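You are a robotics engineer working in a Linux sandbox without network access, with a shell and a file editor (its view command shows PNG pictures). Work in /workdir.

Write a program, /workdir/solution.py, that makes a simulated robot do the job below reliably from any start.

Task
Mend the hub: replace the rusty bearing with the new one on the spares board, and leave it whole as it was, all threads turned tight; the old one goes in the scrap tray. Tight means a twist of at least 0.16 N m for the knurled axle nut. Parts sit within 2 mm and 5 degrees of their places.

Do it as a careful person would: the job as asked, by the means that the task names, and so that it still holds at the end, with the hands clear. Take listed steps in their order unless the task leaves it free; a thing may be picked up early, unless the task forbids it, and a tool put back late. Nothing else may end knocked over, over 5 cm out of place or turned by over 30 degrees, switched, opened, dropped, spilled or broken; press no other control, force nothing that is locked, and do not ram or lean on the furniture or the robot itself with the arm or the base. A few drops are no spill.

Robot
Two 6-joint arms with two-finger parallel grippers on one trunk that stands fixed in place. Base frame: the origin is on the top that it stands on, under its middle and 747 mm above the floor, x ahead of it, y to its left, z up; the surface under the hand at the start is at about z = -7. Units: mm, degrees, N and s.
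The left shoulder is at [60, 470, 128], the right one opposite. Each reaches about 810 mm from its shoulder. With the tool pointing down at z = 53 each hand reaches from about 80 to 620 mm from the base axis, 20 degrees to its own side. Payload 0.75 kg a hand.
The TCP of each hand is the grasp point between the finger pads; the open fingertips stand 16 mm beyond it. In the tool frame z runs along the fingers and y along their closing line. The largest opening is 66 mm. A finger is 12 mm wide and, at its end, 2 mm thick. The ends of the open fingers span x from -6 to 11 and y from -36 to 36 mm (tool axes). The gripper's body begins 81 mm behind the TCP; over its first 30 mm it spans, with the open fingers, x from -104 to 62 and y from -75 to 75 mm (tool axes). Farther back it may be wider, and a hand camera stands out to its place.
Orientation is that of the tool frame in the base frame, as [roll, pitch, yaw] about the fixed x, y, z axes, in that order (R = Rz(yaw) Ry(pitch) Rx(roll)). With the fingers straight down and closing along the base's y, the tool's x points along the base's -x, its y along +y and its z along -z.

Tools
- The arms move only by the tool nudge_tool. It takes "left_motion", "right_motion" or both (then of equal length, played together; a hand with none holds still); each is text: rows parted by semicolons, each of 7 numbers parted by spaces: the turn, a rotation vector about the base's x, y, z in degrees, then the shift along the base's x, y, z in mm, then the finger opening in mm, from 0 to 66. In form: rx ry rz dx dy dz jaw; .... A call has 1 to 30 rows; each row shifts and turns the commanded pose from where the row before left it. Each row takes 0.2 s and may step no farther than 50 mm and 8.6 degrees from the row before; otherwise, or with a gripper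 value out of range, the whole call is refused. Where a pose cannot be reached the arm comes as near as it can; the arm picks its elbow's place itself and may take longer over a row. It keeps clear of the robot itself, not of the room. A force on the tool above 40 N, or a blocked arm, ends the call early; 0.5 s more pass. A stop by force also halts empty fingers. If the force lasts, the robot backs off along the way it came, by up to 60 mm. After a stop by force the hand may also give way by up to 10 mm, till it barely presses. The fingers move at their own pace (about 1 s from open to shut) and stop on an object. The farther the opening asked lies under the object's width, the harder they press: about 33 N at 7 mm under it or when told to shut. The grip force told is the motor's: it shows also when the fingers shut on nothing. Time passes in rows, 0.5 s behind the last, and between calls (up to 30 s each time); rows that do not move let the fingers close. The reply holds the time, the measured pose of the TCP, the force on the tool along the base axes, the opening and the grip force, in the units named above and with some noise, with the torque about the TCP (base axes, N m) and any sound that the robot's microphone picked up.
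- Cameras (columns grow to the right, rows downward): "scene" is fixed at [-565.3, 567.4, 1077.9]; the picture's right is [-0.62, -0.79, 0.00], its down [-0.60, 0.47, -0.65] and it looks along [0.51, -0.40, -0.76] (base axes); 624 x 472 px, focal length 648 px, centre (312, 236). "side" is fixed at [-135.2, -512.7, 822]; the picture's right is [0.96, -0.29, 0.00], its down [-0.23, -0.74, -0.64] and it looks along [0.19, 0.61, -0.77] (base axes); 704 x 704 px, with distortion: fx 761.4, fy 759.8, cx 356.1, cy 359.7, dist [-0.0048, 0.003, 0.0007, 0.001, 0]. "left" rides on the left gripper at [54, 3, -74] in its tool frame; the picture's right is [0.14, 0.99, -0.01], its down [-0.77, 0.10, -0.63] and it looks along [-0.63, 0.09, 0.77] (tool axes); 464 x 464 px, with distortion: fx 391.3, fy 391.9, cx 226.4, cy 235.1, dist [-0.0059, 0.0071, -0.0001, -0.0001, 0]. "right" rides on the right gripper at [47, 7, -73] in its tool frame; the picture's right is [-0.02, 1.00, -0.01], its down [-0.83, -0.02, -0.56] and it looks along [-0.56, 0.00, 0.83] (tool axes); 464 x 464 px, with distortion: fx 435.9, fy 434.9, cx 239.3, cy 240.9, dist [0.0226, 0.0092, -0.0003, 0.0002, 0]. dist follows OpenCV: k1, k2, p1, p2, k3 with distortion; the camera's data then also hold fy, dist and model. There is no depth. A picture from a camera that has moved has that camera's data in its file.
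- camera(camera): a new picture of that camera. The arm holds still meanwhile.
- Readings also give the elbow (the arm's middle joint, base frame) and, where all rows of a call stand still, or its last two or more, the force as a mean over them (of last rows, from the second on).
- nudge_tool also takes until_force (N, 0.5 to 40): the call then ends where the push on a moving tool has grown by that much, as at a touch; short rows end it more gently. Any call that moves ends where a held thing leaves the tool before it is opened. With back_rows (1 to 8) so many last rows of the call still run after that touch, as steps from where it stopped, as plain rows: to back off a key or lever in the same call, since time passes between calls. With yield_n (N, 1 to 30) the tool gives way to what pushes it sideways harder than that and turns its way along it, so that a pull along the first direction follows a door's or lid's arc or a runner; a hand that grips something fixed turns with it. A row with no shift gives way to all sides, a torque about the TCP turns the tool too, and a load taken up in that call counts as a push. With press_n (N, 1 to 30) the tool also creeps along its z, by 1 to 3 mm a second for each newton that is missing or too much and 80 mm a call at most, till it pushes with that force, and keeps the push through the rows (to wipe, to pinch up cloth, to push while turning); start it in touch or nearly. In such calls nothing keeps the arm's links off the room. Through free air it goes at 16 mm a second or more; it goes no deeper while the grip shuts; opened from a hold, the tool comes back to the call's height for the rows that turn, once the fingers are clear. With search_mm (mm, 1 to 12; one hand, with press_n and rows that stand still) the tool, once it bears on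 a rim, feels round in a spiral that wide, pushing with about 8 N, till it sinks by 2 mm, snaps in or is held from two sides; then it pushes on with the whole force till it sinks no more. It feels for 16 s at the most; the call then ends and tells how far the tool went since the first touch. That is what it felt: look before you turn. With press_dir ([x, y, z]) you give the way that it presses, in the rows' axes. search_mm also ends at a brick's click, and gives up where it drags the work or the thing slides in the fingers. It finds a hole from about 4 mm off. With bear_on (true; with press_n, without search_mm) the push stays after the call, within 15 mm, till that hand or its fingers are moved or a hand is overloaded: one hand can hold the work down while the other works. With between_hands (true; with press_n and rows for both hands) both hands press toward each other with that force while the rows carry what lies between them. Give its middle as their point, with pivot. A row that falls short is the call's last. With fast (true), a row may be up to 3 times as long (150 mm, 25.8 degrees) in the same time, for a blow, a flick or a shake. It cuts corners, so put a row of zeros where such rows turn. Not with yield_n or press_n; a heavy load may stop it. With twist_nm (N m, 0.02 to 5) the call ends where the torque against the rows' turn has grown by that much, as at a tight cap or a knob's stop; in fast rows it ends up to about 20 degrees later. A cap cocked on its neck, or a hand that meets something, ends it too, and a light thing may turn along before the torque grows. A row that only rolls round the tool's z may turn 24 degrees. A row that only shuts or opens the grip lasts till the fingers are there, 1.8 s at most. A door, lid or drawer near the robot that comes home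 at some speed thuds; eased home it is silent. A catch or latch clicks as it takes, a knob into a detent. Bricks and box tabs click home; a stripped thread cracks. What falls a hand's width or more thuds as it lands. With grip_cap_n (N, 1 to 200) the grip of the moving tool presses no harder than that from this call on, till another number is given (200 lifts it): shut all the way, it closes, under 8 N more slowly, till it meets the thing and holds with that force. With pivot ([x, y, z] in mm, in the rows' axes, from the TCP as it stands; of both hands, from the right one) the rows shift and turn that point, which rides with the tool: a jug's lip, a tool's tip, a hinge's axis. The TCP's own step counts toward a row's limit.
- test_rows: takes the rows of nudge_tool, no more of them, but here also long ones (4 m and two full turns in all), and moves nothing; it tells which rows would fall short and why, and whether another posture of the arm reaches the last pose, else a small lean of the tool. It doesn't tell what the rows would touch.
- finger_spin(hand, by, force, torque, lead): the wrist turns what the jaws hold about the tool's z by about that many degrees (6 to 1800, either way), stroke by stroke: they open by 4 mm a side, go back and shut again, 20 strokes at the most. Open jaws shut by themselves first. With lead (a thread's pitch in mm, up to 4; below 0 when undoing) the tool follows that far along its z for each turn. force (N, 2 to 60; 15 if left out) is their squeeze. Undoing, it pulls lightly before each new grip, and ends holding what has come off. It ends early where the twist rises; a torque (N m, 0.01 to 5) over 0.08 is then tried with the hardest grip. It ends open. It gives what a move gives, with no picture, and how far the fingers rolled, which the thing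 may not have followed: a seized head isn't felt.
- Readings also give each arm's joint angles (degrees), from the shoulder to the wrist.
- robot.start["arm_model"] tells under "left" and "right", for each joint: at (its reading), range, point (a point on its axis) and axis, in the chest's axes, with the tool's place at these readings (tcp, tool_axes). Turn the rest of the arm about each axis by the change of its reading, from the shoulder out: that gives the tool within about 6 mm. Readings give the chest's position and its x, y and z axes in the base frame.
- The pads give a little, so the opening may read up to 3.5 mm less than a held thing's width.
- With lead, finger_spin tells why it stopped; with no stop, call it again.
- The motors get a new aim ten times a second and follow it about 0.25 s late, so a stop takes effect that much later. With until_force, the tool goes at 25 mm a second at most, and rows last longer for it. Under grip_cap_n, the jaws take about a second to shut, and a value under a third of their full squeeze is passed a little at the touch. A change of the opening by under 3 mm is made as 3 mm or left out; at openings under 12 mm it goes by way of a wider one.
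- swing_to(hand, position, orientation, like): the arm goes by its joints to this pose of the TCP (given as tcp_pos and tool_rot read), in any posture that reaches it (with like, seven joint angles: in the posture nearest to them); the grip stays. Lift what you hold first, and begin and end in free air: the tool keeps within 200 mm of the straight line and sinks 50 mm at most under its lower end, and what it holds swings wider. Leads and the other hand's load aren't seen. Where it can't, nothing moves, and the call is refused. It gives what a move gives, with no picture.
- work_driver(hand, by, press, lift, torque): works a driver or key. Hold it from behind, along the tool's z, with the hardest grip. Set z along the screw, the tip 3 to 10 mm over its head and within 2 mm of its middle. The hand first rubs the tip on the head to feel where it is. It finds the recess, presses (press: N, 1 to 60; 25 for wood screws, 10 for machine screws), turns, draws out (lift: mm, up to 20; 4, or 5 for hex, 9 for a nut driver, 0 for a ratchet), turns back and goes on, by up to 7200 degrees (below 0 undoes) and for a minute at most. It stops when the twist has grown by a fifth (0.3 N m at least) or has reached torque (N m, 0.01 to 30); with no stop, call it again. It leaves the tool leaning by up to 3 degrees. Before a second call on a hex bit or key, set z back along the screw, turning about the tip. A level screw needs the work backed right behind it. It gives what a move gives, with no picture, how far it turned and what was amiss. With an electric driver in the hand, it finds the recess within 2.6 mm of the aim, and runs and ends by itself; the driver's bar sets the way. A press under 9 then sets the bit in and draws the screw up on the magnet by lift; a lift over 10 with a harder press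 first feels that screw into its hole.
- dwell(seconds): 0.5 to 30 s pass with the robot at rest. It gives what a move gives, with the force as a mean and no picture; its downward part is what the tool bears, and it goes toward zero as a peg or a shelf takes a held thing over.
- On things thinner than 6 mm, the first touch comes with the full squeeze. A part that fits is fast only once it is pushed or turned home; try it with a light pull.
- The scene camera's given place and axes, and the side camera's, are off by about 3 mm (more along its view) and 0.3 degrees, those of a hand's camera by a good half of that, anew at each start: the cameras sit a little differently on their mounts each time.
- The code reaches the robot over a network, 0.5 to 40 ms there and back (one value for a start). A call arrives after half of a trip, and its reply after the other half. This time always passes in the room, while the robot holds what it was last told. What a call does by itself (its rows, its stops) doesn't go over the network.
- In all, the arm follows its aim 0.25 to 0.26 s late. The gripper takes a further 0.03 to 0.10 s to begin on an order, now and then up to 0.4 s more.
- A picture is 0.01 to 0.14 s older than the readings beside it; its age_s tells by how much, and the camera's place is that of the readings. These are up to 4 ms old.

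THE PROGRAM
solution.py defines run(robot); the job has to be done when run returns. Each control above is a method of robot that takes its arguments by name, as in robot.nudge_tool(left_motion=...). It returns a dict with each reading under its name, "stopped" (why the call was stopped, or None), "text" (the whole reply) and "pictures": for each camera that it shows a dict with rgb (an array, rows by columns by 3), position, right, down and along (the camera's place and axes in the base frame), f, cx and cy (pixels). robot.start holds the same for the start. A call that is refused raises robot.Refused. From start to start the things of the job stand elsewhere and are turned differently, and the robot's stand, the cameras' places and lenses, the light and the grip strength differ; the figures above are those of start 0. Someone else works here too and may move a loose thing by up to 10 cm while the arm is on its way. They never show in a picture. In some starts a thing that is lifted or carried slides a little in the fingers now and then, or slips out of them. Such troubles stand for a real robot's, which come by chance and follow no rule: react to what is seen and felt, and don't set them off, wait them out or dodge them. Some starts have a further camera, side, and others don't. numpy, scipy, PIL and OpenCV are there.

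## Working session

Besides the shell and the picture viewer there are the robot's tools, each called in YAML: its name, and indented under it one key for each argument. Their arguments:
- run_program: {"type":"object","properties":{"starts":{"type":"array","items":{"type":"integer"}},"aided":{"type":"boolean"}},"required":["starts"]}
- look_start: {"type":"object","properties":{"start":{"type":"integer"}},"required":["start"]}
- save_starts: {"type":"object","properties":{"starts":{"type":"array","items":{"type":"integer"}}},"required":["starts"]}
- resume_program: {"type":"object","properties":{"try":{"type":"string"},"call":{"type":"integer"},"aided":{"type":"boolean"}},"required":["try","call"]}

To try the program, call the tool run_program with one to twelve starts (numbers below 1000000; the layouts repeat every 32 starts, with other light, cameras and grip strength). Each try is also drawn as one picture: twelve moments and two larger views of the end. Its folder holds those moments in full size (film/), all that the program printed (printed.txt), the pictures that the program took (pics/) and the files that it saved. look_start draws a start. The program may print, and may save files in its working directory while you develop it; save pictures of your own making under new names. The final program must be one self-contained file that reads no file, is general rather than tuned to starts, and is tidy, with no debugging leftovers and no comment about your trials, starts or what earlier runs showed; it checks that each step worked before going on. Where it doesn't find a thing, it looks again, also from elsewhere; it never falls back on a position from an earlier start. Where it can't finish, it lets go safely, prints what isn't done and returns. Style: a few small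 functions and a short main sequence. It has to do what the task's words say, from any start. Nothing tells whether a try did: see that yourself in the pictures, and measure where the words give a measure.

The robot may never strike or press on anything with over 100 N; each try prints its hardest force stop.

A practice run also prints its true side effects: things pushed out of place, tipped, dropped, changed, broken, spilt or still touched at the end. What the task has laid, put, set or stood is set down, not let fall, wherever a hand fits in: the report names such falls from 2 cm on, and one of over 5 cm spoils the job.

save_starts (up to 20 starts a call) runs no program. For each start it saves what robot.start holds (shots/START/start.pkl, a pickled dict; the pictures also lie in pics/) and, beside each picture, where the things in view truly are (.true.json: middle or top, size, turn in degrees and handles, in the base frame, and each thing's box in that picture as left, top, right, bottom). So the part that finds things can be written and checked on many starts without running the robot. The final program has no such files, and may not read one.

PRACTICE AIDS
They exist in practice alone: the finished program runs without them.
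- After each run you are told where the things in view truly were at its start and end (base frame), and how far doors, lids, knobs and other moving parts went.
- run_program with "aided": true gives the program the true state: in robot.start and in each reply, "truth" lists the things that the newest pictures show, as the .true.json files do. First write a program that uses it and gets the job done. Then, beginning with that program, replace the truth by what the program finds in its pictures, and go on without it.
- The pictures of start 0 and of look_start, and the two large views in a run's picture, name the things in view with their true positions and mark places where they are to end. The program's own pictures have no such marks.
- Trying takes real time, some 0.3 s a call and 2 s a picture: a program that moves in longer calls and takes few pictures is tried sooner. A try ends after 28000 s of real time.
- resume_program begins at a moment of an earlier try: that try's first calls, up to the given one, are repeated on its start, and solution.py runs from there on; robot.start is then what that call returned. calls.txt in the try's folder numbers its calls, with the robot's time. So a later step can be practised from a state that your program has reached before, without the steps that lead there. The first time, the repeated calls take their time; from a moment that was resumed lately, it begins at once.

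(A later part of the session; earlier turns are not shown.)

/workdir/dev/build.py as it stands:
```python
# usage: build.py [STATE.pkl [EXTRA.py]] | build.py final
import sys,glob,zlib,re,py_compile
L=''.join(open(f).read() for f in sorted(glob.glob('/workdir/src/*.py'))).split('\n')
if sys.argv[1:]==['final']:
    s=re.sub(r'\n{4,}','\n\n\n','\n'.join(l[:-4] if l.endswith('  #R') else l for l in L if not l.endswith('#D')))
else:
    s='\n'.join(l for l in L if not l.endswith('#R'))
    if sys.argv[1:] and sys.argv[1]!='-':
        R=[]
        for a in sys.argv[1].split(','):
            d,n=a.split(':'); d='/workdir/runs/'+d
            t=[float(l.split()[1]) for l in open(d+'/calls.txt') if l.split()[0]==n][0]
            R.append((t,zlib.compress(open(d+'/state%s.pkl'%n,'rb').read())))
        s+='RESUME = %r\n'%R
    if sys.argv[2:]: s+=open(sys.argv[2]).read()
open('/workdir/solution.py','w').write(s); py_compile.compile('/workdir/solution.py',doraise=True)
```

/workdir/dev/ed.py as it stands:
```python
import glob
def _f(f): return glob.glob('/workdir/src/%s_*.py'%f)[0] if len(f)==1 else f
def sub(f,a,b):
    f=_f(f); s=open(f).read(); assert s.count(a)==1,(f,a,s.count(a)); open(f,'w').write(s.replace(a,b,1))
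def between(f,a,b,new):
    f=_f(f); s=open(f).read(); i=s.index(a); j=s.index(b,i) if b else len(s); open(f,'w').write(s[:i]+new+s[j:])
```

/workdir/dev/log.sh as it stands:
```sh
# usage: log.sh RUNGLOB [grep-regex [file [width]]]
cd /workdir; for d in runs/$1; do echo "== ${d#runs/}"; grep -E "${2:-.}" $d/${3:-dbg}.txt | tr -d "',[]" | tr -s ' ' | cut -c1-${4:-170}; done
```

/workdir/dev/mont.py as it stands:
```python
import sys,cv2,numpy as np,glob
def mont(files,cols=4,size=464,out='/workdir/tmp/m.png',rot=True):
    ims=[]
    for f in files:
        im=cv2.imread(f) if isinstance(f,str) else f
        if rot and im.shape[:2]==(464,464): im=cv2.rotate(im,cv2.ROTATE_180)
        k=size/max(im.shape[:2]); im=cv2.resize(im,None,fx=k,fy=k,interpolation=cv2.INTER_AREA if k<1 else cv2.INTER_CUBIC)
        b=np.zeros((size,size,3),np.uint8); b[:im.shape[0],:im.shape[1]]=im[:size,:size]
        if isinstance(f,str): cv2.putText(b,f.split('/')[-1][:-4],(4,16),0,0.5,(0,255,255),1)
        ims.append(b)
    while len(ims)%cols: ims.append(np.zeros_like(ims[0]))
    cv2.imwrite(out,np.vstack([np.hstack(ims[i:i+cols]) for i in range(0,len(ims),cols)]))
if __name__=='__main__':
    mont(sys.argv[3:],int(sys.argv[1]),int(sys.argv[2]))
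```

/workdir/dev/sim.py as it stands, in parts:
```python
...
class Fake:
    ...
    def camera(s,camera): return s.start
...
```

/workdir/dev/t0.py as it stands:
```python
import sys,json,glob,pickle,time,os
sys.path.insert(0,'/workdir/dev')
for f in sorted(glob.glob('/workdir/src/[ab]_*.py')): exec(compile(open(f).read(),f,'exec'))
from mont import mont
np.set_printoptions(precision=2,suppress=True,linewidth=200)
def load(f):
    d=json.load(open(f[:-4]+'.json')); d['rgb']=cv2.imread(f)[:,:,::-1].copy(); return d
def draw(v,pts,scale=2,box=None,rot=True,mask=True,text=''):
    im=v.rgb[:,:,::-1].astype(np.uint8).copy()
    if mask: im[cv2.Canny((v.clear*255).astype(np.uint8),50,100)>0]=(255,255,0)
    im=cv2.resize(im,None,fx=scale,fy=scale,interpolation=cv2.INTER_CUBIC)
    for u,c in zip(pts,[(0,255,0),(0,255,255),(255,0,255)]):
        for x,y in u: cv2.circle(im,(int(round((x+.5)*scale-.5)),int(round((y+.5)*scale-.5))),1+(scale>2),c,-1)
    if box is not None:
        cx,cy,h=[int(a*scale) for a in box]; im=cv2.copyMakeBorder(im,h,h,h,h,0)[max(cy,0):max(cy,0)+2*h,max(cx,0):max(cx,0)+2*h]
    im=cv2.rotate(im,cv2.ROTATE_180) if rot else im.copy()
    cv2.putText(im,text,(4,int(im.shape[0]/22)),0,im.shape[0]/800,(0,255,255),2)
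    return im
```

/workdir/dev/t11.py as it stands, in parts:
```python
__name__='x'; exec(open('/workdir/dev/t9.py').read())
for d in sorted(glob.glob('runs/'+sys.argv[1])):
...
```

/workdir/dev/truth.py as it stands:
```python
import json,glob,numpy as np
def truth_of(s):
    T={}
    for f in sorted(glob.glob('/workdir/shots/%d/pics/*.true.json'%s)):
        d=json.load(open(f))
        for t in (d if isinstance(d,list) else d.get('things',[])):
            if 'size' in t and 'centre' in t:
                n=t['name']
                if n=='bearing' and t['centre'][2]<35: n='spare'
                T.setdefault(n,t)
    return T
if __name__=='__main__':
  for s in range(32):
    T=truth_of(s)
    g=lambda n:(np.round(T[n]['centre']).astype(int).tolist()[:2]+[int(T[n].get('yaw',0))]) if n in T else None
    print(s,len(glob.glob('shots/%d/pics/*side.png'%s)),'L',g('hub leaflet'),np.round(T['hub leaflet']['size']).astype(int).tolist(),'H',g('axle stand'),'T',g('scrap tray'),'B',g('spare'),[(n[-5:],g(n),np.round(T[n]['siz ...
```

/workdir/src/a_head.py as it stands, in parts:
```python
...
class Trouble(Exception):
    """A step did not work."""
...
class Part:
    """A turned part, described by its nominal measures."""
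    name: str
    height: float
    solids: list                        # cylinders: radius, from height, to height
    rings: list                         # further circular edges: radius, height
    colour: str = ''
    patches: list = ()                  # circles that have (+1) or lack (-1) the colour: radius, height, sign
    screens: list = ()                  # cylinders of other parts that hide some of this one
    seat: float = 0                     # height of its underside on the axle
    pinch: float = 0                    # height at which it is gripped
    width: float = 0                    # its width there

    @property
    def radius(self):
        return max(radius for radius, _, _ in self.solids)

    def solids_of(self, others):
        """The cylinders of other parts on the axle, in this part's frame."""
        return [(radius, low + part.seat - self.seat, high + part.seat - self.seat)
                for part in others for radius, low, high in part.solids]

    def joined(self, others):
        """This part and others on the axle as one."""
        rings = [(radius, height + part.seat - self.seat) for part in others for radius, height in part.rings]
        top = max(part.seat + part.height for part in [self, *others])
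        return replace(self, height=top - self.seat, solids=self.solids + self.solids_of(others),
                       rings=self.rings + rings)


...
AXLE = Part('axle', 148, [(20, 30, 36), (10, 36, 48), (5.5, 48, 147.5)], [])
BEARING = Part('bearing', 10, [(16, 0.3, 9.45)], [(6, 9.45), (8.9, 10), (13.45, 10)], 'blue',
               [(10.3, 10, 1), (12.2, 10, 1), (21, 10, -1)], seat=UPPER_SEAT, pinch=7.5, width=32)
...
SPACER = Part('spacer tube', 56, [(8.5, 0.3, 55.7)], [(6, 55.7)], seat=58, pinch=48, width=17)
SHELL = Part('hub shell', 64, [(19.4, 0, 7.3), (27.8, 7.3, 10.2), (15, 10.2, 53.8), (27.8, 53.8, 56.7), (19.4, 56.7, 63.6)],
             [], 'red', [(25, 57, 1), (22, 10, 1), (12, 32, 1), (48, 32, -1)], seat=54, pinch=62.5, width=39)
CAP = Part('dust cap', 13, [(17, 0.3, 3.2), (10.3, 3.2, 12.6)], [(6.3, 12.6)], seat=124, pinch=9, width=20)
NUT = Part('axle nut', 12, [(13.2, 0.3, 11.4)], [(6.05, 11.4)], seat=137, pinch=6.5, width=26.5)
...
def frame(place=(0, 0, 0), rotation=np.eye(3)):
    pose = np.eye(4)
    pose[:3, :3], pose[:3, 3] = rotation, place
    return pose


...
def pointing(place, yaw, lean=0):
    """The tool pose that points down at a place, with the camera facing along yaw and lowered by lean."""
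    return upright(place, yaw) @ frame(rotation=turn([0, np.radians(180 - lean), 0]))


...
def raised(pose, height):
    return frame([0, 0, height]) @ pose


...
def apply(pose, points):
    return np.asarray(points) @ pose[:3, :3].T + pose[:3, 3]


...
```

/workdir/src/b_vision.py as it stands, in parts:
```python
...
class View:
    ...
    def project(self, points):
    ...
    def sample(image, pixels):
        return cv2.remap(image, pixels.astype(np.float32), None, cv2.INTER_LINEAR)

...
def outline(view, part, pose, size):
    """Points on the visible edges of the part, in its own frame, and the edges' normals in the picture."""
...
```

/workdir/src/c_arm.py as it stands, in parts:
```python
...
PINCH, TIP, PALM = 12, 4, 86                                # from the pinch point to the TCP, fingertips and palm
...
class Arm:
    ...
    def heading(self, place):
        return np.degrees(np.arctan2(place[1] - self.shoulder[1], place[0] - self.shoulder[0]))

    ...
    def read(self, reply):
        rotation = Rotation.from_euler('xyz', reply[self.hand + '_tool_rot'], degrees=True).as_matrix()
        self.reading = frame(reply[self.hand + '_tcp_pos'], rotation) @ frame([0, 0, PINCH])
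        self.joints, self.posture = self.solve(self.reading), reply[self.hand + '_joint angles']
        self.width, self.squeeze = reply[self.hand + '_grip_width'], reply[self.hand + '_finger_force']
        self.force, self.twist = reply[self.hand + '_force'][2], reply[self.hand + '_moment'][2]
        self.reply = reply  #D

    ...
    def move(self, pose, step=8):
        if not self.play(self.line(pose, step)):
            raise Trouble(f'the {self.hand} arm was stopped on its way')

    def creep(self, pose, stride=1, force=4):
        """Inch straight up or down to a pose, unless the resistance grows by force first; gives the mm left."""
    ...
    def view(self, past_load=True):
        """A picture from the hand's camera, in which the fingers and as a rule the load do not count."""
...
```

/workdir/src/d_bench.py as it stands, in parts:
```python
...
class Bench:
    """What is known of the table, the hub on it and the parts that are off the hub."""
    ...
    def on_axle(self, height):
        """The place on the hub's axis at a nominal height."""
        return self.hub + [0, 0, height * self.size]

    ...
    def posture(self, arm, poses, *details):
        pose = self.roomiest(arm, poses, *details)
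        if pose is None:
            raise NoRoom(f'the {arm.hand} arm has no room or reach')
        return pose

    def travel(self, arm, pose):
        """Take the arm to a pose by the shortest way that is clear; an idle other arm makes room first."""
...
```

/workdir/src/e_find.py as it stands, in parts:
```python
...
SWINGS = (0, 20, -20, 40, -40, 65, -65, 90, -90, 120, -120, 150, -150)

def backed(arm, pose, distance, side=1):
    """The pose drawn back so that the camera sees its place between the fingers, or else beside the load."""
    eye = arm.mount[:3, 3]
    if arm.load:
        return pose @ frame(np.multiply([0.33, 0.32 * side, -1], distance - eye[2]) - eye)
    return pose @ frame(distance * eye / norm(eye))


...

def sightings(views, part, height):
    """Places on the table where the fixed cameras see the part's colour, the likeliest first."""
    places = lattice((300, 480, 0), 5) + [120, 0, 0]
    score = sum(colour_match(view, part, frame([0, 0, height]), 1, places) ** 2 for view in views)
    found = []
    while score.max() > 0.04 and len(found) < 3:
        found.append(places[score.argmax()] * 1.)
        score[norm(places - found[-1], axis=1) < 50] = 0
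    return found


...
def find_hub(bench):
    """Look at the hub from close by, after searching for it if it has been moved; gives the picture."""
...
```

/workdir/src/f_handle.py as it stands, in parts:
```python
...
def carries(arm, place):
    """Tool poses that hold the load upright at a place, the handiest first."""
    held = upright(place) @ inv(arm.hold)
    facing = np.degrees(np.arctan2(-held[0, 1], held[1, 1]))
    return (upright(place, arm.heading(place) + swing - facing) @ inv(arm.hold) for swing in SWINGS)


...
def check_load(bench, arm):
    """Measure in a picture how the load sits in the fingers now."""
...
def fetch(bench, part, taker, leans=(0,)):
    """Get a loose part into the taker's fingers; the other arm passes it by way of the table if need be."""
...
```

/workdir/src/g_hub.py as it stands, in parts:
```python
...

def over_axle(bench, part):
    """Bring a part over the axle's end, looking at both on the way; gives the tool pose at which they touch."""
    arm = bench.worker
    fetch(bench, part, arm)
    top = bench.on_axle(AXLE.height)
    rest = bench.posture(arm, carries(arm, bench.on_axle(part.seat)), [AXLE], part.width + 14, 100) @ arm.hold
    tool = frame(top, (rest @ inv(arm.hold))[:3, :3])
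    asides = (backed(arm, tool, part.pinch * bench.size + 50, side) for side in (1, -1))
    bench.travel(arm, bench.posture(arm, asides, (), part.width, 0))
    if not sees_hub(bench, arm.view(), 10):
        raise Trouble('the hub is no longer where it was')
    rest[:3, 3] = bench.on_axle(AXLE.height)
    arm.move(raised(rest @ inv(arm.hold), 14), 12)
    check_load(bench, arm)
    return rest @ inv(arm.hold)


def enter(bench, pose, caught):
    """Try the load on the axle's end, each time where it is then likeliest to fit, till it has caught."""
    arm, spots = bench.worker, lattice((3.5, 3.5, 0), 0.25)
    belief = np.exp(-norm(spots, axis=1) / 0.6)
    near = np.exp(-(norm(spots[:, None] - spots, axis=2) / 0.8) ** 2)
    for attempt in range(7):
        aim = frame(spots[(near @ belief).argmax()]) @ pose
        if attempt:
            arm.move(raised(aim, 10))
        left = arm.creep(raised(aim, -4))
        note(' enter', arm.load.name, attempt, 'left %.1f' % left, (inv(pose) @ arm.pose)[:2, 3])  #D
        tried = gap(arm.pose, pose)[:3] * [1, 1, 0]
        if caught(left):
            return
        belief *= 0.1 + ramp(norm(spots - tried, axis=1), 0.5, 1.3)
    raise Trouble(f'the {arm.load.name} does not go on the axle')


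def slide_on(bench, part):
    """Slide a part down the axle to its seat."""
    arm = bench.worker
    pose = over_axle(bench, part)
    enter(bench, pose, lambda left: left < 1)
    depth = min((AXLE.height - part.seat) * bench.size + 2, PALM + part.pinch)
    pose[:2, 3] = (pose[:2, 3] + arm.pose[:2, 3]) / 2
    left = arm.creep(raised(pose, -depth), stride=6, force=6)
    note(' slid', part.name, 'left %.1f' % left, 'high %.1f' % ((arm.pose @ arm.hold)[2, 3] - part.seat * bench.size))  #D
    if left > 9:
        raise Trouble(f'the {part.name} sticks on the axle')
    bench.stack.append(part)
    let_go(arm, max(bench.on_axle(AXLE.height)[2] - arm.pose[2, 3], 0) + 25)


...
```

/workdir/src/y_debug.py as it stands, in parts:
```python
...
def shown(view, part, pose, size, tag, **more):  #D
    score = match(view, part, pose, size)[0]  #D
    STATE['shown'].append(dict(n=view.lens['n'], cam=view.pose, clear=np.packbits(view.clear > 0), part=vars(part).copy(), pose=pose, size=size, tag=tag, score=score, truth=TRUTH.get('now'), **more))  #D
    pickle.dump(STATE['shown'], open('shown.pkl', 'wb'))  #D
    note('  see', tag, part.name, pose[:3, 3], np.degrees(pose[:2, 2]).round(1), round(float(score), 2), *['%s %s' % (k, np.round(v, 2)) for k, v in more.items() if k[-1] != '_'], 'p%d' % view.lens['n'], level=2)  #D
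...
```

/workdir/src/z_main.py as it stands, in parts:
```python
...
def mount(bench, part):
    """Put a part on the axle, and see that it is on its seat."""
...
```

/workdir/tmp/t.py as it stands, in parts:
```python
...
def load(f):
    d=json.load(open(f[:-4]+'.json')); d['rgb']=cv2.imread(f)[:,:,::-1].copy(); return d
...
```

View /workdir/tmp/m.png

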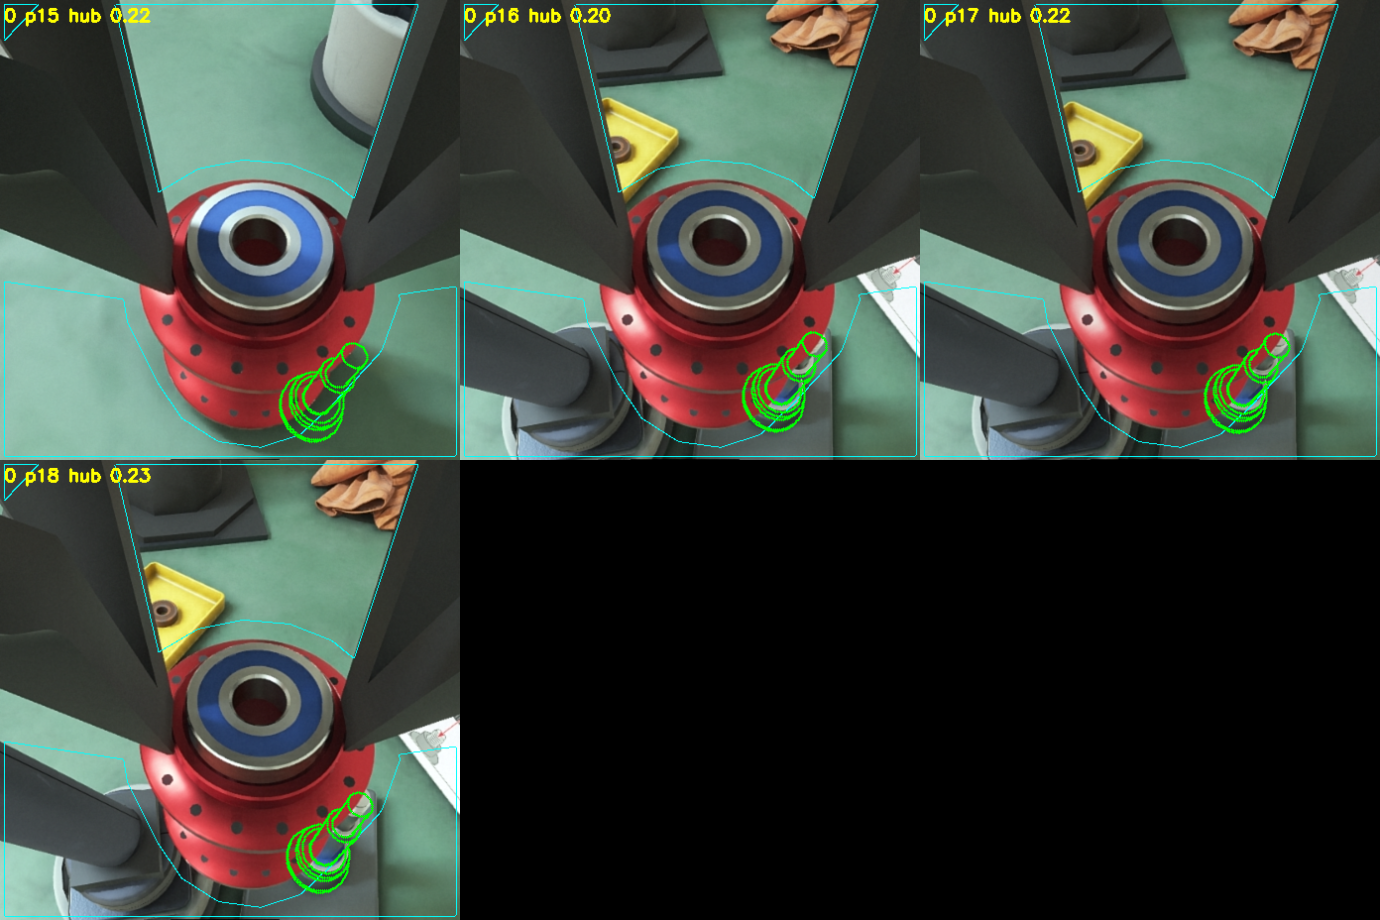

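```bash
cd /workdir && cat dev/sim.py dev/t13.py; sed -n 1,40p dev/t9.py
```

```text
import sys,glob,pickle,time,os
sys.path.insert(0,'/workdir/dev')
for f in sorted(glob.glob('/workdir/src/[a-w]_*.py')): exec(compile(open(f).read(),f,'exec'))
from truth import truth_of
from mont import mont
np.set_printoptions(precision=1,suppress=True,linewidth=200)
def note(*a,**k): pass
shown=heard=note
class Fake:
    def __init__(s,n): s.start=pickle.load(open('/workdir/shots/%d/start.pkl'%n,'rb'))
    def camera(s,camera): return s.start
    Refused=KeyError
    def swing_to(s,**k): return s.start
def why(b,arm,path,obs,jaw):
    r=[b.clearance(arm,[j],obs,jaw,10) for j in path]; k=int(np.argmin(r)); j=path[k]; balls=arm.spheres(j,jaw)
    apart=norm(balls[:,None,:3]-obs[:,:3],axis=2)-balls[:,3:]-obs[:,3]; i,o=np.unravel_index(apart.argmin(),apart.shape)
    print('    why',arm.hand,'%d/%d'%(k,len(path)),round(r[k]),np.degrees(j).round(),arm.pose_at(j)[:3,3].round(),'ball',i,obs[o].round(),round(apart.min()),'wrist',round(norm(balls[7,:2]-arm.shoulder[:2])-110))
exec(open('/workdir/dev/sim.py').read())
def play(self,path,rest=0,**k):
    path=list(path)
    if path: self.goal=self.joints=path[-1]
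    return True
Arm.play=play
LOG=[]
def note(*a,**k):
    if 'travel' in a[0]: 
        LOG.append((a[5],a[7])); L=sys._getframe(1).f_locals
        if a[5]<5: why(L['self'],L['arm'],[L['arm'].goal]+L['best'][0],L['obstacles'],L['arm'].jaw)
for n in eval(sys.argv[1]):
    r=Fake(n); b=Bench(r); v=b.overview(); T=truth_of(n); b.leaflet=find_leaflet(2*v+[a.view() for a in b.arms])
    b.hub=np.r_[T['axle stand']['centre'][:2],0]; b.size=T['axle stand']['size'][2]/148
    w=b.worker=b.nearest(b.hub); h=b.helper=b.other(w); LOG.clear(); out=[]
    try:
        for a in b.arms: b.rest(a)
        for p in (NUT,CAP):
            w.load=p; w.hold=inv(pointing([0,0,p.pinch],0)); s=free_spot(b,w,w,(0,)); b.loose[p]=frame(s); w.load=None; out.append(s[:2].astype(int))
        look(b,w,b.on_axle(148),50)
        place=b.on_axle(BARREL)
        pose=b.posture(h,(pointing(place,h.heading(place)+sw,l) for sw in SWINGS[:7] for l in (70,64)),[AXLE],66,0)
        out+=[np.degrees(h.joints_for(pose))[3:].round().astype(int),round(b.clearance(h,[h.joints_for(pose)],b.obstacles(h,[AXLE]),66))]
        b.travel(h,withdrawn(pose,60)); out.append(round(b.clearance(h,h.line(pose,10),b.obstacles(h,[AXLE]),66))); h.move(pose); h.busy=True; h.width=30
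        look(b,w,b.on_axle(148),50)
        rest=frame(b.on_axle(114)); pose=b.posture(w,grips(b,w,RUSTY,rest,(0,)),[AXLE],50,74)
        out+=[np.degrees(w.joints_for(pose))[5].round(),round(b.clearance(w,[w.joints_for(raised(pose,z)) for z in (0,30,60)],b.obstacles(w,[AXLE]),50))]
        b.travel(w,withdrawn(pose,74)); h.move(withdrawn(h.target,60)); h.busy=False; w.busy=True; b.rest(h)
    except Trouble as e: out.append(str(e))
    print(n,b.hub[:2].astype(int),*out,*['%d/%d'%l for l in LOG if l[0]<15])
exec(open('/workdir/dev/t0.py').read())
def looks(d):
    fs=[f for f in sorted(glob.glob(d+'/pics/*.png'),key=lambda f:int(os.path.basename(f).split('_')[0])) if '/000_' not in f]
    if not os.path.exists(d+'/shown.pkl'): return
    for s in pickle.load(open(d+'/shown.pkl','rb')):
        s['file']=fs[s['n']]; yield s
def view_of(s):
    v=View(load(s['file']),s['cam']); v.clear=np.unpackbits(s['clear'])[:v.clear.size].reshape(v.clear.shape).astype(np.float32); return v
if __name__=='__main__':
  for d in sorted(glob.glob('runs/025*')):
    for hand in ('left','right'):
        H=[];B=[]
        for s in looks(d):
            if hand not in s['file']: continue
            v=view_of(s); p=circle(26,57,40); eye=apply(inv(s['pose']),v.pose[:3,3]); p=p[p[:,:2]@eye[:2]>0]
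            u=v.project(apply(s['pose'],p*s['size']))[None]; ok=v.sample(v.clear,u)[0]>.9
            H.append(np.array([v.sample(h,u)[0][ok] for h in v.hues]).T); B.append([np.median(h[v.clear>0]) for h in v.hues])
        H=np.vstack(H); print(d[9:],hand,np.percentile(H,[10,50,90],axis=0).T.ravel(),np.percentile(H[:,1]/H[:,0],[10,50]),np.median(B,0))
```

```bash
cd /workdir && ls runs/032_start0/pics | head -4; cat > tmp/e1.py <<'EOF'
exec(open('/workdir/dev/ed.py').read())
between('e','def backed(','def sightings(','''def backed(arm, pose, distance):
    """The pose drawn back so that the camera sees its place between the fingers, or else beside the load."""
    eye = arm.mount[:3, 3]
    if not arm.load:
        return pose @ frame(distance * eye / norm(eye))
    sight = arm.mount[:3, :3] @ [np.sign(eye @ arm.mount[:3, 0]) * (0.14 + arm.load.radius / 100), -0.28, 1]
    return pose @ frame(-eye - sight / sight[2] * (distance + arm.load.pinch - eye[2]))


def look(bench, arm, place, distance, swing=0):
    """A picture of a place from the arm's camera."""
    poses = (backed(arm, pointing(place, arm.heading(place) + swing + more, lean), distance)
             for lean in (0, 15, -15, 30, 45) for more in SWINGS)
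    pose = bench.posture(arm, poses, (), 66, 0)
    arm.jaw = arm.jaw if arm.load else 66
    bench.travel(arm, pose)
    return arm.view()


''')
sub('a','''    width: float = 0                    # its width there
''','''    width: float = 0                    # its width there
    bore: float = 0                     # height at which its close fit on the axle begins
''')
sub('a','seat=54, pinch=62.5, width=39)','seat=54, pinch=62.5, width=39, bore=60)')
between('g','def over_axle(','def enter(','''def over_axle(bench, part):
    """Bring a part over the axle's end, looking at both on the way; gives the tool pose at which they touch."""
    arm = bench.worker
    fetch(bench, part, arm)
    find_hub(bench)
    rest = bench.posture(arm, carries(arm, bench.on_axle(part.seat)), [AXLE], part.width + 14, 100) @ arm.hold
    rest[:3, 3] = bench.on_axle(AXLE.height - part.bore)
    arm.move(raised(rest @ inv(arm.hold), part.bore * bench.size + 14), 12)
    check_load(bench, arm)
    if arm.creep(raised(rest @ inv(arm.hold), 7), stride=8) > 2:
        raise Trouble(f'the {part.name} does not go over the axle')
    return rest @ inv(arm.hold)


''')
sub('g','depth = min((AXLE.height - part.seat) * bench.size + 2, PALM + part.pinch)','depth = min((AXLE.height - part.seat - part.bore) * bench.size + 2, PALM + part.pinch)')
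EOF
python3 tmp/e1.py; cat > dev/t14.py <<'EOF'
exec(open('/workdir/dev/sim.py').read())
low=replace(BEARING,seat=48); sh=SHELL.joined([BEARING])
cases=[(low,[]),(SPACER,[low]),(sh,[low,SPACER]),(BEARING,[SPACER,SHELL]),(CAP,[low,SPACER,sh]),(NUT,[low,SPACER,sh,CAP])]
R=[]
for n in range(32):
    r=Fake(n); b=Bench(r); b.size=truth_of(n)['axle stand']['size'][2]/148
    for a in b.arms:
        row=[]
        for part,stack in cases:
            a.load=part; a.hold=inv(pointing([0,0,part.pinch*b.size],0)); a.width=part.width*b.size
            v=a.view(); b.hub=np.array([200.,0,0]); v.pose=backed(a,pointing(b.on_axle(148),0),50)@a.mount
            base=next((p for p in stack if p.colour=='red'),AXLE); model=base.joined([p for p in [AXLE,*stack] if p is not base])
            pose=frame(b.on_axle(base.seat)); pts,_=outline(v,model,pose,b.size); ok=v.sample(v.clear,v.project(apply(pose,pts))[None])[0]
            row+=[ok.mean(),ok[pts[:,2]>(140-base.seat)*b.size].mean()]
        R.append(row)
np.set_printoptions(precision=2); print(np.percentile(R,[0,5,25,50],axis=0))
EOF
python3 dev/t14.py
```

```text
488_left.json
488_left.png
492_right.json
492_right.png
[[0.58 0.03 0.74 0.05 0.74 0.   0.52 0.03 0.63 0.29 0.62 0.07]
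 [0.64 0.52 0.77 0.66 0.8  0.5  0.63 0.52 0.73 0.69 0.7  0.57]
 [0.84 1.   0.96 1.   0.94 1.   0.75 1.   0.82 1.   0.8  1.  ]
 [0.92 1.   1.   1.   1.   1.   0.84 1.   0.89 1.   0.88 1.  ]]
```

```bash
cd /workdir && ls runs/032_start0/pics/*.png | xargs -n1 basename | tr '\n' ' '; echo; awk '$1>=440 && $4=="camera"{printf "%s ",$1}' runs/032_start0/calls.txt; echo; for v in 0.32 0.36 0.40; do sed -i -E "s/radius \/ 100\), -0\.[0-9]+, 1\]/radius \/ 100), -$v, 1]/" src/e_find.py; echo $v; python3 dev/t14.py; done
```

```text
488_left.png 492_right.png 494_right.png 504_right.png 507_right.png 509_right.png 541_right.png 543_right.png 545_right.png 558_right.png 561_right.png 563_right.png 602_right.png 604_right.png 606_right.png 618_right.png 621_right.png 627_right.png 633_right.png 639_right.png 645_right.png 669_scene.png 670_side.png 
442 445 447 457 460 462 493 495 497 509 512 514 552 554 556 567 570 576 582 588 594 617 618 
0.32
[[0.46 0.5  0.56 0.64 0.6  0.43 0.49 0.5  0.62 0.62 0.58 0.5 ]
 [0.51 1.   0.62 1.   0.7  1.   0.56 1.   0.67 1.   0.64 1.  ]
 [0.71 1.   0.86 1.   0.91 1.   0.69 1.   0.78 1.   0.76 1.  ]
 [0.86 1.   0.99 1.   1.   1.   0.77 1.   0.84 1.   0.83 1.  ]]
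0.36
[[0.33 0.92 0.38 1.   0.49 0.78 0.47 0.92 0.54 1.   0.5  1.  ]
 [0.37 1.   0.45 1.   0.54 1.   0.5  1.   0.57 1.   0.55 1.  ]
 [0.57 1.   0.68 1.   0.76 1.   0.58 1.   0.7  1.   0.67 1.  ]
 [0.76 1.   0.88 1.   0.92 1.   0.69 1.   0.79 1.   0.77 1.  ]]
0.40
[[0.22 0.7  0.22 0.77 0.28 0.78 0.39 0.7  0.41 0.7  0.4  0.7 ]
 [0.26 1.   0.28 1.   0.39 1.   0.43 1.   0.46 1.   0.44 1.  ]
 [0.43 1.   0.5  1.   0.58 1.   0.52 1.   0.6  1.   0.58 1.  ]
 [0.63 1.   0.72 1.   0.79 1.   0.6  1.   0.7  1.   0.67 1.  ]]
```

```bash
cd /workdir && sed -i -E "s/radius \/ 100\), -0\.[0-9]+, 1\]/radius \/ 100), -0.32, 1]/" src/e_find.py && python3 - <<'EOF'
exec(open('/workdir/dev/ed.py').read())
sub('/workdir/dev/t9.py',"    if not os.path.exists(d+'/shown.pkl'): return\n","""    if not os.path.exists(d+'/shown.pkl'): return
    first=min(int(os.path.basename(f)[5:-4]) for f in glob.glob(d+'/state*.pkl')) if glob.glob(d+'/state*.pkl') else 0
    if first>2 and 'camera' in open(d+'/calls.txt').readlines()[first-1]: fs=fs[1:]
""")
EOF
cat > tmp/x1.py <<'EOF'
def experiment(bench, steps):
    for p in bench.loose:
        if p.name=='hub shell': object.__setattr__(p,'bore',60)
    return steps
EOF
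python3 dev/build.py 032_start0:552,031_start1:311,031_start6:223 tmp/x1.py
```

```text
(no output)
```

resume_program:
  try: "032_start0"
  call: 552
  aided: true

```text
start 0: the program ran to its end; ended at 1067 s after 266 calls; force stops 0; side effects: none; picture: runs/033_start0/film.png
truly, at the start (base frame, mm): axle stand middle [124.0, -10.0, 66.0], turned -114.0 degrees; bearing middle [26.0, -232.0, 6.0], turned -92.0 degrees; hub shell middle [124.0, -10.0, 78.0], turned -114.0 degrees; bearing middle [124.0, -10.0, 110.0], turned -114.0 degrees; dust cap middle [124.0, -10.0, 122.0], turned -114.0 degrees; knurled axle nut middle [124.0, -10.0, 138.0], turned 176.0 degrees; scrap tray top [31.0, 247.0, -4.0], turned 138.0 degrees; hub leaflet middle [358.0, -44.0, 125.0], turned -74.0 degrees; orange t-shirt middle [358.0, 458.0, 25.0], its own corners (two of the hem, then the upper outer ends) [[348.0, 544.0, -6.0], [362.0, 466.0, -6.0], [257.0, 415.0, -6.0], [435.0, 511.0, -6.0]], the middle of its top edge [325.0, 370.0, -5.0], 21% lying open; scrap tray middle [31.0, 247.0, 3.0], turned -42.0 degrees; spares board middle [49.0, -253.0, -3.0], turned -74.0 degrees
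truly, at the end (base frame, mm): axle stand middle [119.0, -11.0, 66.0], turned -109.0 degrees; hub shell middle [119.0, -10.0, 78.0], turned -112.0 degrees; bearing middle [119.0, -11.0, 110.0], turned -112.0 degrees; dust cap middle [119.0, -10.0, 122.0], turned -120.0 degrees; knurled axle nut middle [119.0, -11.0, 135.0], turned -53.0 degrees; rusty bearing middle [31.0, 251.0, 1.0], turned -113.0 degrees; scrap tray top [26.0, 248.0, -4.0], turned 138.0 degrees; orange t-shirt middle [358.0, 458.0, 25.0], its own corners (two of the hem, then the upper outer ends) [[348.0, 544.0, -6.0], [362.0, 466.0, -6.0], [257.0, 415.0, -6.0], [435.0, 511.0, -6.0]], the middle of its top edge [325.0, 370.0, -5.0], 21% lying open; hub leaflet middle [358.0, -44.0, 125.0], turned -74.0 degrees
The hub is mended, and the rusty bearing is in the scrap tray.
```

```bash
cd /workdir && bash dev/log.sh '033*' '.' all 190 | grep -v travel | head -150
```

```text
== 033_start0
552/0 STEP mount hub shell (axle st 120 -11 66 0) (hub she -46 -158 24 0)
554/718 see loose hub shell -44.32 -163.82 0.4 0. 0.3 0.81 scores 0.81 p0
556/720 see loose hub shell -44.38 -163.59 0.25 0. 0.4 0.78 scores 0.78 p1
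564/729 creep 1 12.5/4 8.3/5 5.7/5 3.1/4 2.5/5 0.7/4 0.4/4 aim 3.3 -0.31 -0.36 trim 0.3 0. -0. 0.6 -0. -0. 
566/731 grasp hub shell 37.8 32.6 f 6.0 0.63 -0.22 61.85
567/731 see hand hub shell -44.87 -163.62 0.01 -0.2 0.6 0.91 scores 0.91 0.83 0.55 0.45 slid -0.14 0.33 -0.08 0.1 0.17 -0. free -0.13 0.33 -0.08 0.11 0.17 -0. p2
570/738 see hub axle 121.41 -15.29 -0.11 -0.3 -0. 0.65 p3
572/741 see hand hub shell 122.76 -15.06 156.13 -0.5 0.1 0.88 scores 0.88 0.8 0.54 0.42 slid -0.21 0.02 0.05 -0.02 -0.16 0. free -0.21 0.02 0.05 -0.02 -0.16 0. p4
586/757 creep 1 53.9/5 44.4/3 35.1/4 27.6/2 19.5/2 14.2/2 6.6/2 6.5/2 4.5/2 1.9/-2 2.1/-0 0.6/2 0.4/1 0.4/2 aim 5.0 0.29 0.5 trim -0.2 -0.3 0.5 0.7 -0.5 -0.3
597/768 creep 1 9.4/-2 8.4/4 7.7/3 6.1/4 5.5/3 4.2/3 1.8/2 1.7/3 1.8/3 0.4/3 -0.2/4 aim 5.0 0.55 -0.15 trim -0. -0.4 0.6 0.7 -0.6 -0.4
597/768 enter hub shell 0 left -0.2 0.08 -0.55
608/779 creep 1 25.6/4 19.4/4 13.2/4 8.9/3 6.6/4 3.9/3 2.8/4 2.7/4 1.8/8 1.7/7 1.7/11 aim 3.6 0.31 0.09 trim 0.1 -0.3 0.4 0.9 -0.5 -0.4
608/779 slid hub shell left 1.7 high -0.3
613/785 see hub hub shell 120.99 -15.47 53.21 -0.1 0.1 0.65 p5
622/795 creep 1 16.6/5 11.0/5 6.7/5 5.4/6 3.2/3 2.2/6 1.7/4 0.2/5 aim 4.5 0.32 -0.19 trim 0.1 -0.3 0.5 0.5 -0.3 -0.1
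633/805 creep 1 9.8/6 8.1/4 7.0/5 6.2/5 4.9/4 3.5/4 3.3/5 3.3/5 1.6/8 1.6/8 1.6/12 aim 3.5 -0.62 -0.08 trim -0.2 -0.4 0.6 0.7 -0.4 -0.2
633/805 before press -1.4123708065883562
635/807 press -8 0.9 4.1 13.9 -0.61 0.45 -1.38
636/808 press -16 0.8 1.7 21.2 -0.5 0.35 -1.38
637/810 press -22 0.9 3.0 31.7 -0.4 0.27 -1.36
638/811 press -28 1.1 1.1 36.2 -0.29 0.19 -1.23
639/812 press -14 -0.5 -6.4 18.8 -0.5 0.39 -1.33
640/813 press 0 -2.2 -12.9 -2.2 -0.69 0.48 -1.35
650/822 creep 1 8.3/2 6.9/2 6.7/2 6.7/4 4.0/2 3.6/5 2.5/5 1.6/6 1.6/12 aim 4.0 -0.22 0.39 trim -0.2 -0.2 0.2 0.5 0.1 -0.2
650/822 after press -1.4385413727377596
653/826 see hub hub shell 120.97 -15.56 53.07 -0.1 0.1 0.62 p6
653/826 see axle hub shell 120.94 -15.43 52.96 -0. 0.1 0.64 lift -0.3 p6
653/826 mounted hub shell -0.29661804461288455 (axle st 120 -11 66 0) (hub she 120 -11 78 0)
653/826 STEP mount dust cap (axle st 120 -11 66 0) (dust ca 207 -118 -1 0)
655/830 see loose dust cap 208.78 -123. -1. 0. 0.1 0.84 scores 0.84 p7
657/832 see loose dust cap 208.73 -122.72 -0.99 0. -0.1 0.78 scores 0.78 p8
665/840 creep 1 9.4/4 6.4/6 4.1/4 2.9/5 1.5/4 0.4/5 -1.0/6 aim 3.5 -0.22 0.62 trim 0.1 -0.1 0.2 0.7 -0.1 -0.4
667/842 grasp dust cap 19.5 33.3 f 4.6 0.54 -0.89 7.51
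668/842 see hand dust cap 208.33 -122.09 -1.34 -0.1 -0.7 0.79 scores 0.79 0.71 0.57 0.58 slid -0.54 0.55 0.22 -0.17 -0.68 0. free -0.8 0.6 0.47 -0.49 -1.25 0. p9
671/848 see hub hub shell 120.96 -14.9 53.43 -0. 0.1 0.56 p10
673/850 see hand dust cap 121.72 -13.95 155.47 -0.5 0.3 0.8 scores 0.8 0.72 0.6 0.59 slid 0.41 0.06 -0.75 -0.02 0.09 -0. free 0.46 0.05 -0.8 0.24 0.37 -0. p11
676/853 creep 1 1.4/4 0.6/2 0.2/3 aim 4.8 0.53 0.16 trim -0.1 -0.2 0.4 0.5 -0.2 -0.2
685/862 creep 1 10.3/3 8.5/4 6.9/3 4.0/2 3.3/-1 3.6/2 3.1/5 2.5/6 -0.9/3 aim 6.8 0.13 -0.22 trim -0.5 -0.4 0.7 0.6 -0.4 -0.8
685/862 enter dust cap 0 left -0.9 0.17 -0.13
693/870 creep 1 17.5/5 12.3/5 8.8/5 6.2/5 4.1/4 2.6/4 1.5/7 1.3/11 aim 4.1 0.42 0.16 trim -0.3 -0.3 0.5 0.8 -0.1 -0.5
693/870 slid dust cap left 1.3 high -0.7
698/875 see hub hub shell 120.72 -15.56 53.13 -0.2 -0.1 0.61 p12
698/875 see axle dust cap 120.52 -15.74 121.85 -0. 0. 0.78 lift -0.44 p12
698/875 mounted dust cap -0.44106718507333653 (axle st 120 -11 66 0) (dust ca 120 -11 122 0)
698/875 STEP mount axle nut (axle st 120 -11 66 0) (knurled 99 -140 -2 0)
700/878 see loose axle nut 99.54 -148.63 5.44 0. 0. 0.75 scores 0.75 p13
702/881 see loose axle nut 100.25 -147.21 3.99 0. 0. 0.65 scores 0.65 0.63 0.55 0.52 0.38 0.58 0.63 p14
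710/890 creep 1 10.4/5 6.8/5 4.8/5 2.9/5 2.0/5 1.0/5 -0.5/4 aim 3.6 -0.84 -0.16 trim 0. 0.1 -0.2 0.6 0.3 -0.5
712/892 grasp axle nut 25.3 32.7 f 8.9 1.35 0.35 5.69
713/892 see hand axle nut 99.93 -146.18 1.34 0.1 0. 0.7 scores 0.61 0.62 0.43 0.49 slid -1.32 -0.39 2.18 -0.08 -0.08 0. free -1.32 -0.39 2.18 -0.08 -0.08 0. p15
716/898 see hub hub shell 121.08 -15.2 53.6 -0.2 -0.2 0.57 p16
718/900 see hand axle nut 122.32 -15.73 154.87 -0.5 0.6 0.63 scores 0.63 0.55 0.41 0.43 slid 0.24 -0.05 -0.36 0.14 0.28 -0. free 0.27 -0.05 -0.36 0.16 0.38 -0.01 p17
720/903 creep 1 1.8/3 -0.6/2 aim 5.4 -0.7 0.3 trim -0.1 -0.1 0.2 0.2 -0.2 -0.1
727/909 creep 1 10.3/3 10.3/2 7.4/3 7.4/-1 7.4/4 5.8/3 5.8/9 aim 9.4 0.19 -0.23 trim -0.4 -0.2 0.3 0.7 -0.2 -0.6
727/909 enter axle nut 0 left 5.8 0.18 -0.23
734/918 creep -1 4.1/-3 4.1/5 4.1/6 4.1/11 4.1/10 3.7/18 aim -5.5 -0.34 -0.52 trim 0.2 -0.5 0.9 -0.7 -0.9 -0. 
734/918 pull left 3.7
740/928 see hub hub shell 120.14 -15.75 53.18 -0. 0.2 0.61 p18
743/932 see hub hub shell 120.16 -16.26 53.33 -0.1 0.2 0.57 p19
743/932 see axle axle nut 120.03 -15.92 145.35 0. 0. 0.69 lift 10.24 p19
749/939 creep 1 15.3/2 12.3/3 8.3/5 5.0/4 4.8/5 -1.7/-0 aim 6.1 0.1 0.23 trim 0.4 -0.1 0.1 -0.7 0.1 0.1
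751/941 nut 10.2 119.99 -15.95 -1.57 -0.46 4.04 25.0 15.3 (axle st 120 -11 66 0) (knurled 120 -11 144 0)
756/952 see hub hub shell 120.04 -16.24 53.23 -0.1 0.2 0.57 p20
756/952 see axle axle nut 120.01 -16.01 143.58 0. 0. 0.68 lift 8.46 p20
758/954 creep 1 1.1/3 -1.8/4 aim 3.1 0.34 1.16 trim 0. 0.2 -0.3 -0.1 0.4 -0.1
760/956 nut 8.5 119.89 -15.99 -1.37 -0.2 4.83 25.0 12.6 (axle st 120 -11 66 0) (knurled 120 -11 142 0)
765/967 see hub hub shell 120.26 -16.52 53.42 -0.1 0.2 0.59 p21
765/967 see axle axle nut 120.24 -16.25 142.35 -0. 0. 0.7 lift 7.24 p21
767/969 creep 1 2.8/3 -0.5/2 aim 3.0 0.92 1.19 trim -0.1 0.3 -0.4 0.3 0.6 -0.4
769/971 nut 7.2 120.09 -16.22 -1.41 0.4 5.6 25.0 16.1 (axle st 120 -11 66 0) (knurled 120 -11 141 0)
774/983 see hub hub shell 120.06 -16.58 53.31 -0.1 0.1 0.57 p22
774/983 see axle axle nut 120.01 -16.42 140.54 -0. 0. 0.7 lift 5.43 p22
775/984 creep 1 0.2/3 aim 5.3 -0.06 2.31 trim -0.5 0.5 -0.7 1.2 0.7 -1.1
777/986 nut 5.4 119.87 -16.38 -3.13 0.16 5.92 25.0 14.8 (axle st 119 -11 66 0) (knurled 120 -11 139 0)
782/997 see hub hub shell 120.22 -16.23 53.19 -0.1 0.2 0.57 p23
782/997 see axle axle nut 120.1 -15.99 138.72 -0. 0. 0.64 lift 3.61 p23
784/999 creep 1 2.6/5 -3.8/2 aim 3.6 0.63 0.32 trim -0.3 0.1 -0.2 1. 0.6 -1. 
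786/1001 nut 3.6 120.01 -15.98 -1.63 -0.23 1.63 25.0 16.0 (axle st 119 -11 66 0) (knurled 119 -11 138 0)
792/1021 see hub hub shell 120.22 -16.15 53.52 -0.2 0.1 0.56 p24
792/1021 see axle axle nut 120.09 -16.05 137.78 -0. 0. 0.71 lift 2.67 p24
796/1025 creep -1 1.1/-1 2.3/1 1.5/2 0.3/-0 aim -4.8 -0.27 0.4 trim 0.1 -0.3 0.5 0.1 0.3 -0.2
798/1027 nut 2.7 119.96 -16.01 -1.61 -0.13 6.02 25.0 15.7 (axle st 119 -11 66 0) (knurled 119 -11 136 0)
800/1041 ! right stopped in row 16 (right hand): the torque grew by the amount asked; the commanded pose is now the measured one 119.66 -15.16 140.31 0.2 -0.3 -2.3
803/1045 tighten 142 lag 2.35 0.19 0.01 0.11 -0.09
809/1056 see hub hub shell 120.15 -15.24 53.11 -0.1 0.1 0.62 p25
809/1056 see axle axle nut 120.02 -15.05 135.56 0. -0. 0.76 lift 0.45 p25
809/1056 nut end 0.44799174065482816
811/1057 see hub hub shell 120.1 -15.26 53.2 -0.1 0.1 0.61 p26
811/1057 see axle axle nut 119.92 -15.07 135.43 -0. 0. 0.75 lift 0.32 p26
811/1057 mounted axle nut 0.31958949614565313 (axle st 119 -11 66 0) (knurled 119 -11 135 0)
818/1066 END (axle st 119 -11 66 0) (hub she 119 -10 78 0) (bearing 119 -11 110 0) (dust ca 119 -10 122 0) (knurled 119 -11 135 0) (rusty b 31 251 1 0)
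```

View /workdir/runs/033_start0/film.png

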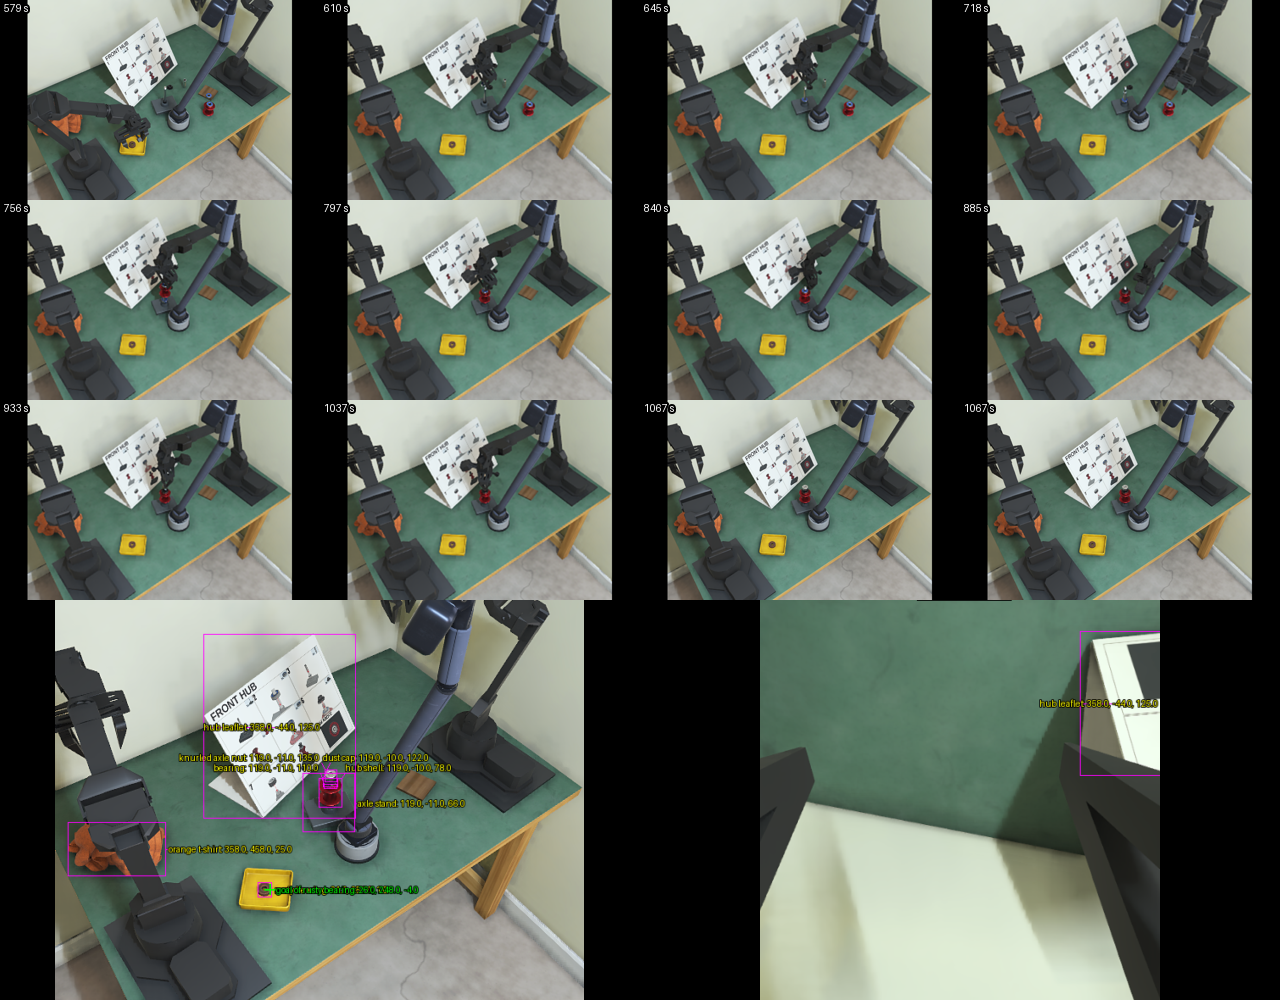

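resume_program:
  try: "031_start1"
  call: 311
  aided: true

```text
start 1: the program ran to its end; ended at 909 s after 367 calls; force stops 0; side effects: none; picture: runs/034_start1/film.png
truly, at the start (base frame, mm): axle stand middle [188.0, 82.0, 68.0], turned -145.0 degrees; hub shell middle [188.0, 82.0, 79.0], turned -145.0 degrees; bearing middle [67.0, -260.0, 9.0], turned 52.0 degrees; dust cap middle [188.0, 82.0, 122.0], turned -145.0 degrees; knurled axle nut middle [188.0, 82.0, 136.0], turned 67.0 degrees; rusty bearing middle [188.0, 82.0, 111.0], turned -145.0 degrees; scrap tray top [180.0, 251.0, 0.0], turned 84.0 degrees; hub leaflet middle [397.0, -95.0, 129.0], turned -89.0 degrees; scrap tray middle [180.0, 251.0, 7.0], turned -96.0 degrees; orange t-shirt middle [525.0, 384.0, 29.0], its own corners (two of the hem, then the upper outer ends) [[532.0, 470.0, -2.0], [531.0, 391.0, -2.0], [417.0, 363.0, -3.0], [611.0, 421.0, -3.0]], the middle of its top edge [475.0, 304.0, -2.0], 21% lying open; spares board middle [37.0, -245.0, 1.0], turned -66.0 degrees
truly, at the end (base frame, mm): axle stand middle [188.0, 82.0, 68.0], turned -145.0 degrees; hub shell middle [188.0, 81.0, 79.0], turned -140.0 degrees; bearing middle [188.0, 81.0, 111.0], turned 132.0 degrees; dust cap middle [188.0, 82.0, 122.0], turned -134.0 degrees; knurled axle nut middle [188.0, 82.0, 135.0], turned -65.0 degrees; rusty bearing middle [193.0, 251.0, 5.0], turned -145.0 degrees; scrap tray top [180.0, 250.0, 0.0], turned 84.0 degrees; orange t-shirt middle [525.0, 384.0, 29.0], its own corners (two of the hem, then the upper outer ends) [[532.0, 470.0, -2.0], [531.0, 391.0, -2.0], [417.0, 363.0, -3.0], [611.0, 421.0, -3.0]], the middle of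 its top edge [475.0, 304.0, -2.0], 21% lying open; scrap tray middle [180.0, 250.0, 7.0], turned -96.0 degrees; hub leaflet middle [411.0, -97.0, 129.0], turned -92.0 degrees
The hub is mended, and the rusty bearing is in the scrap tray.
```

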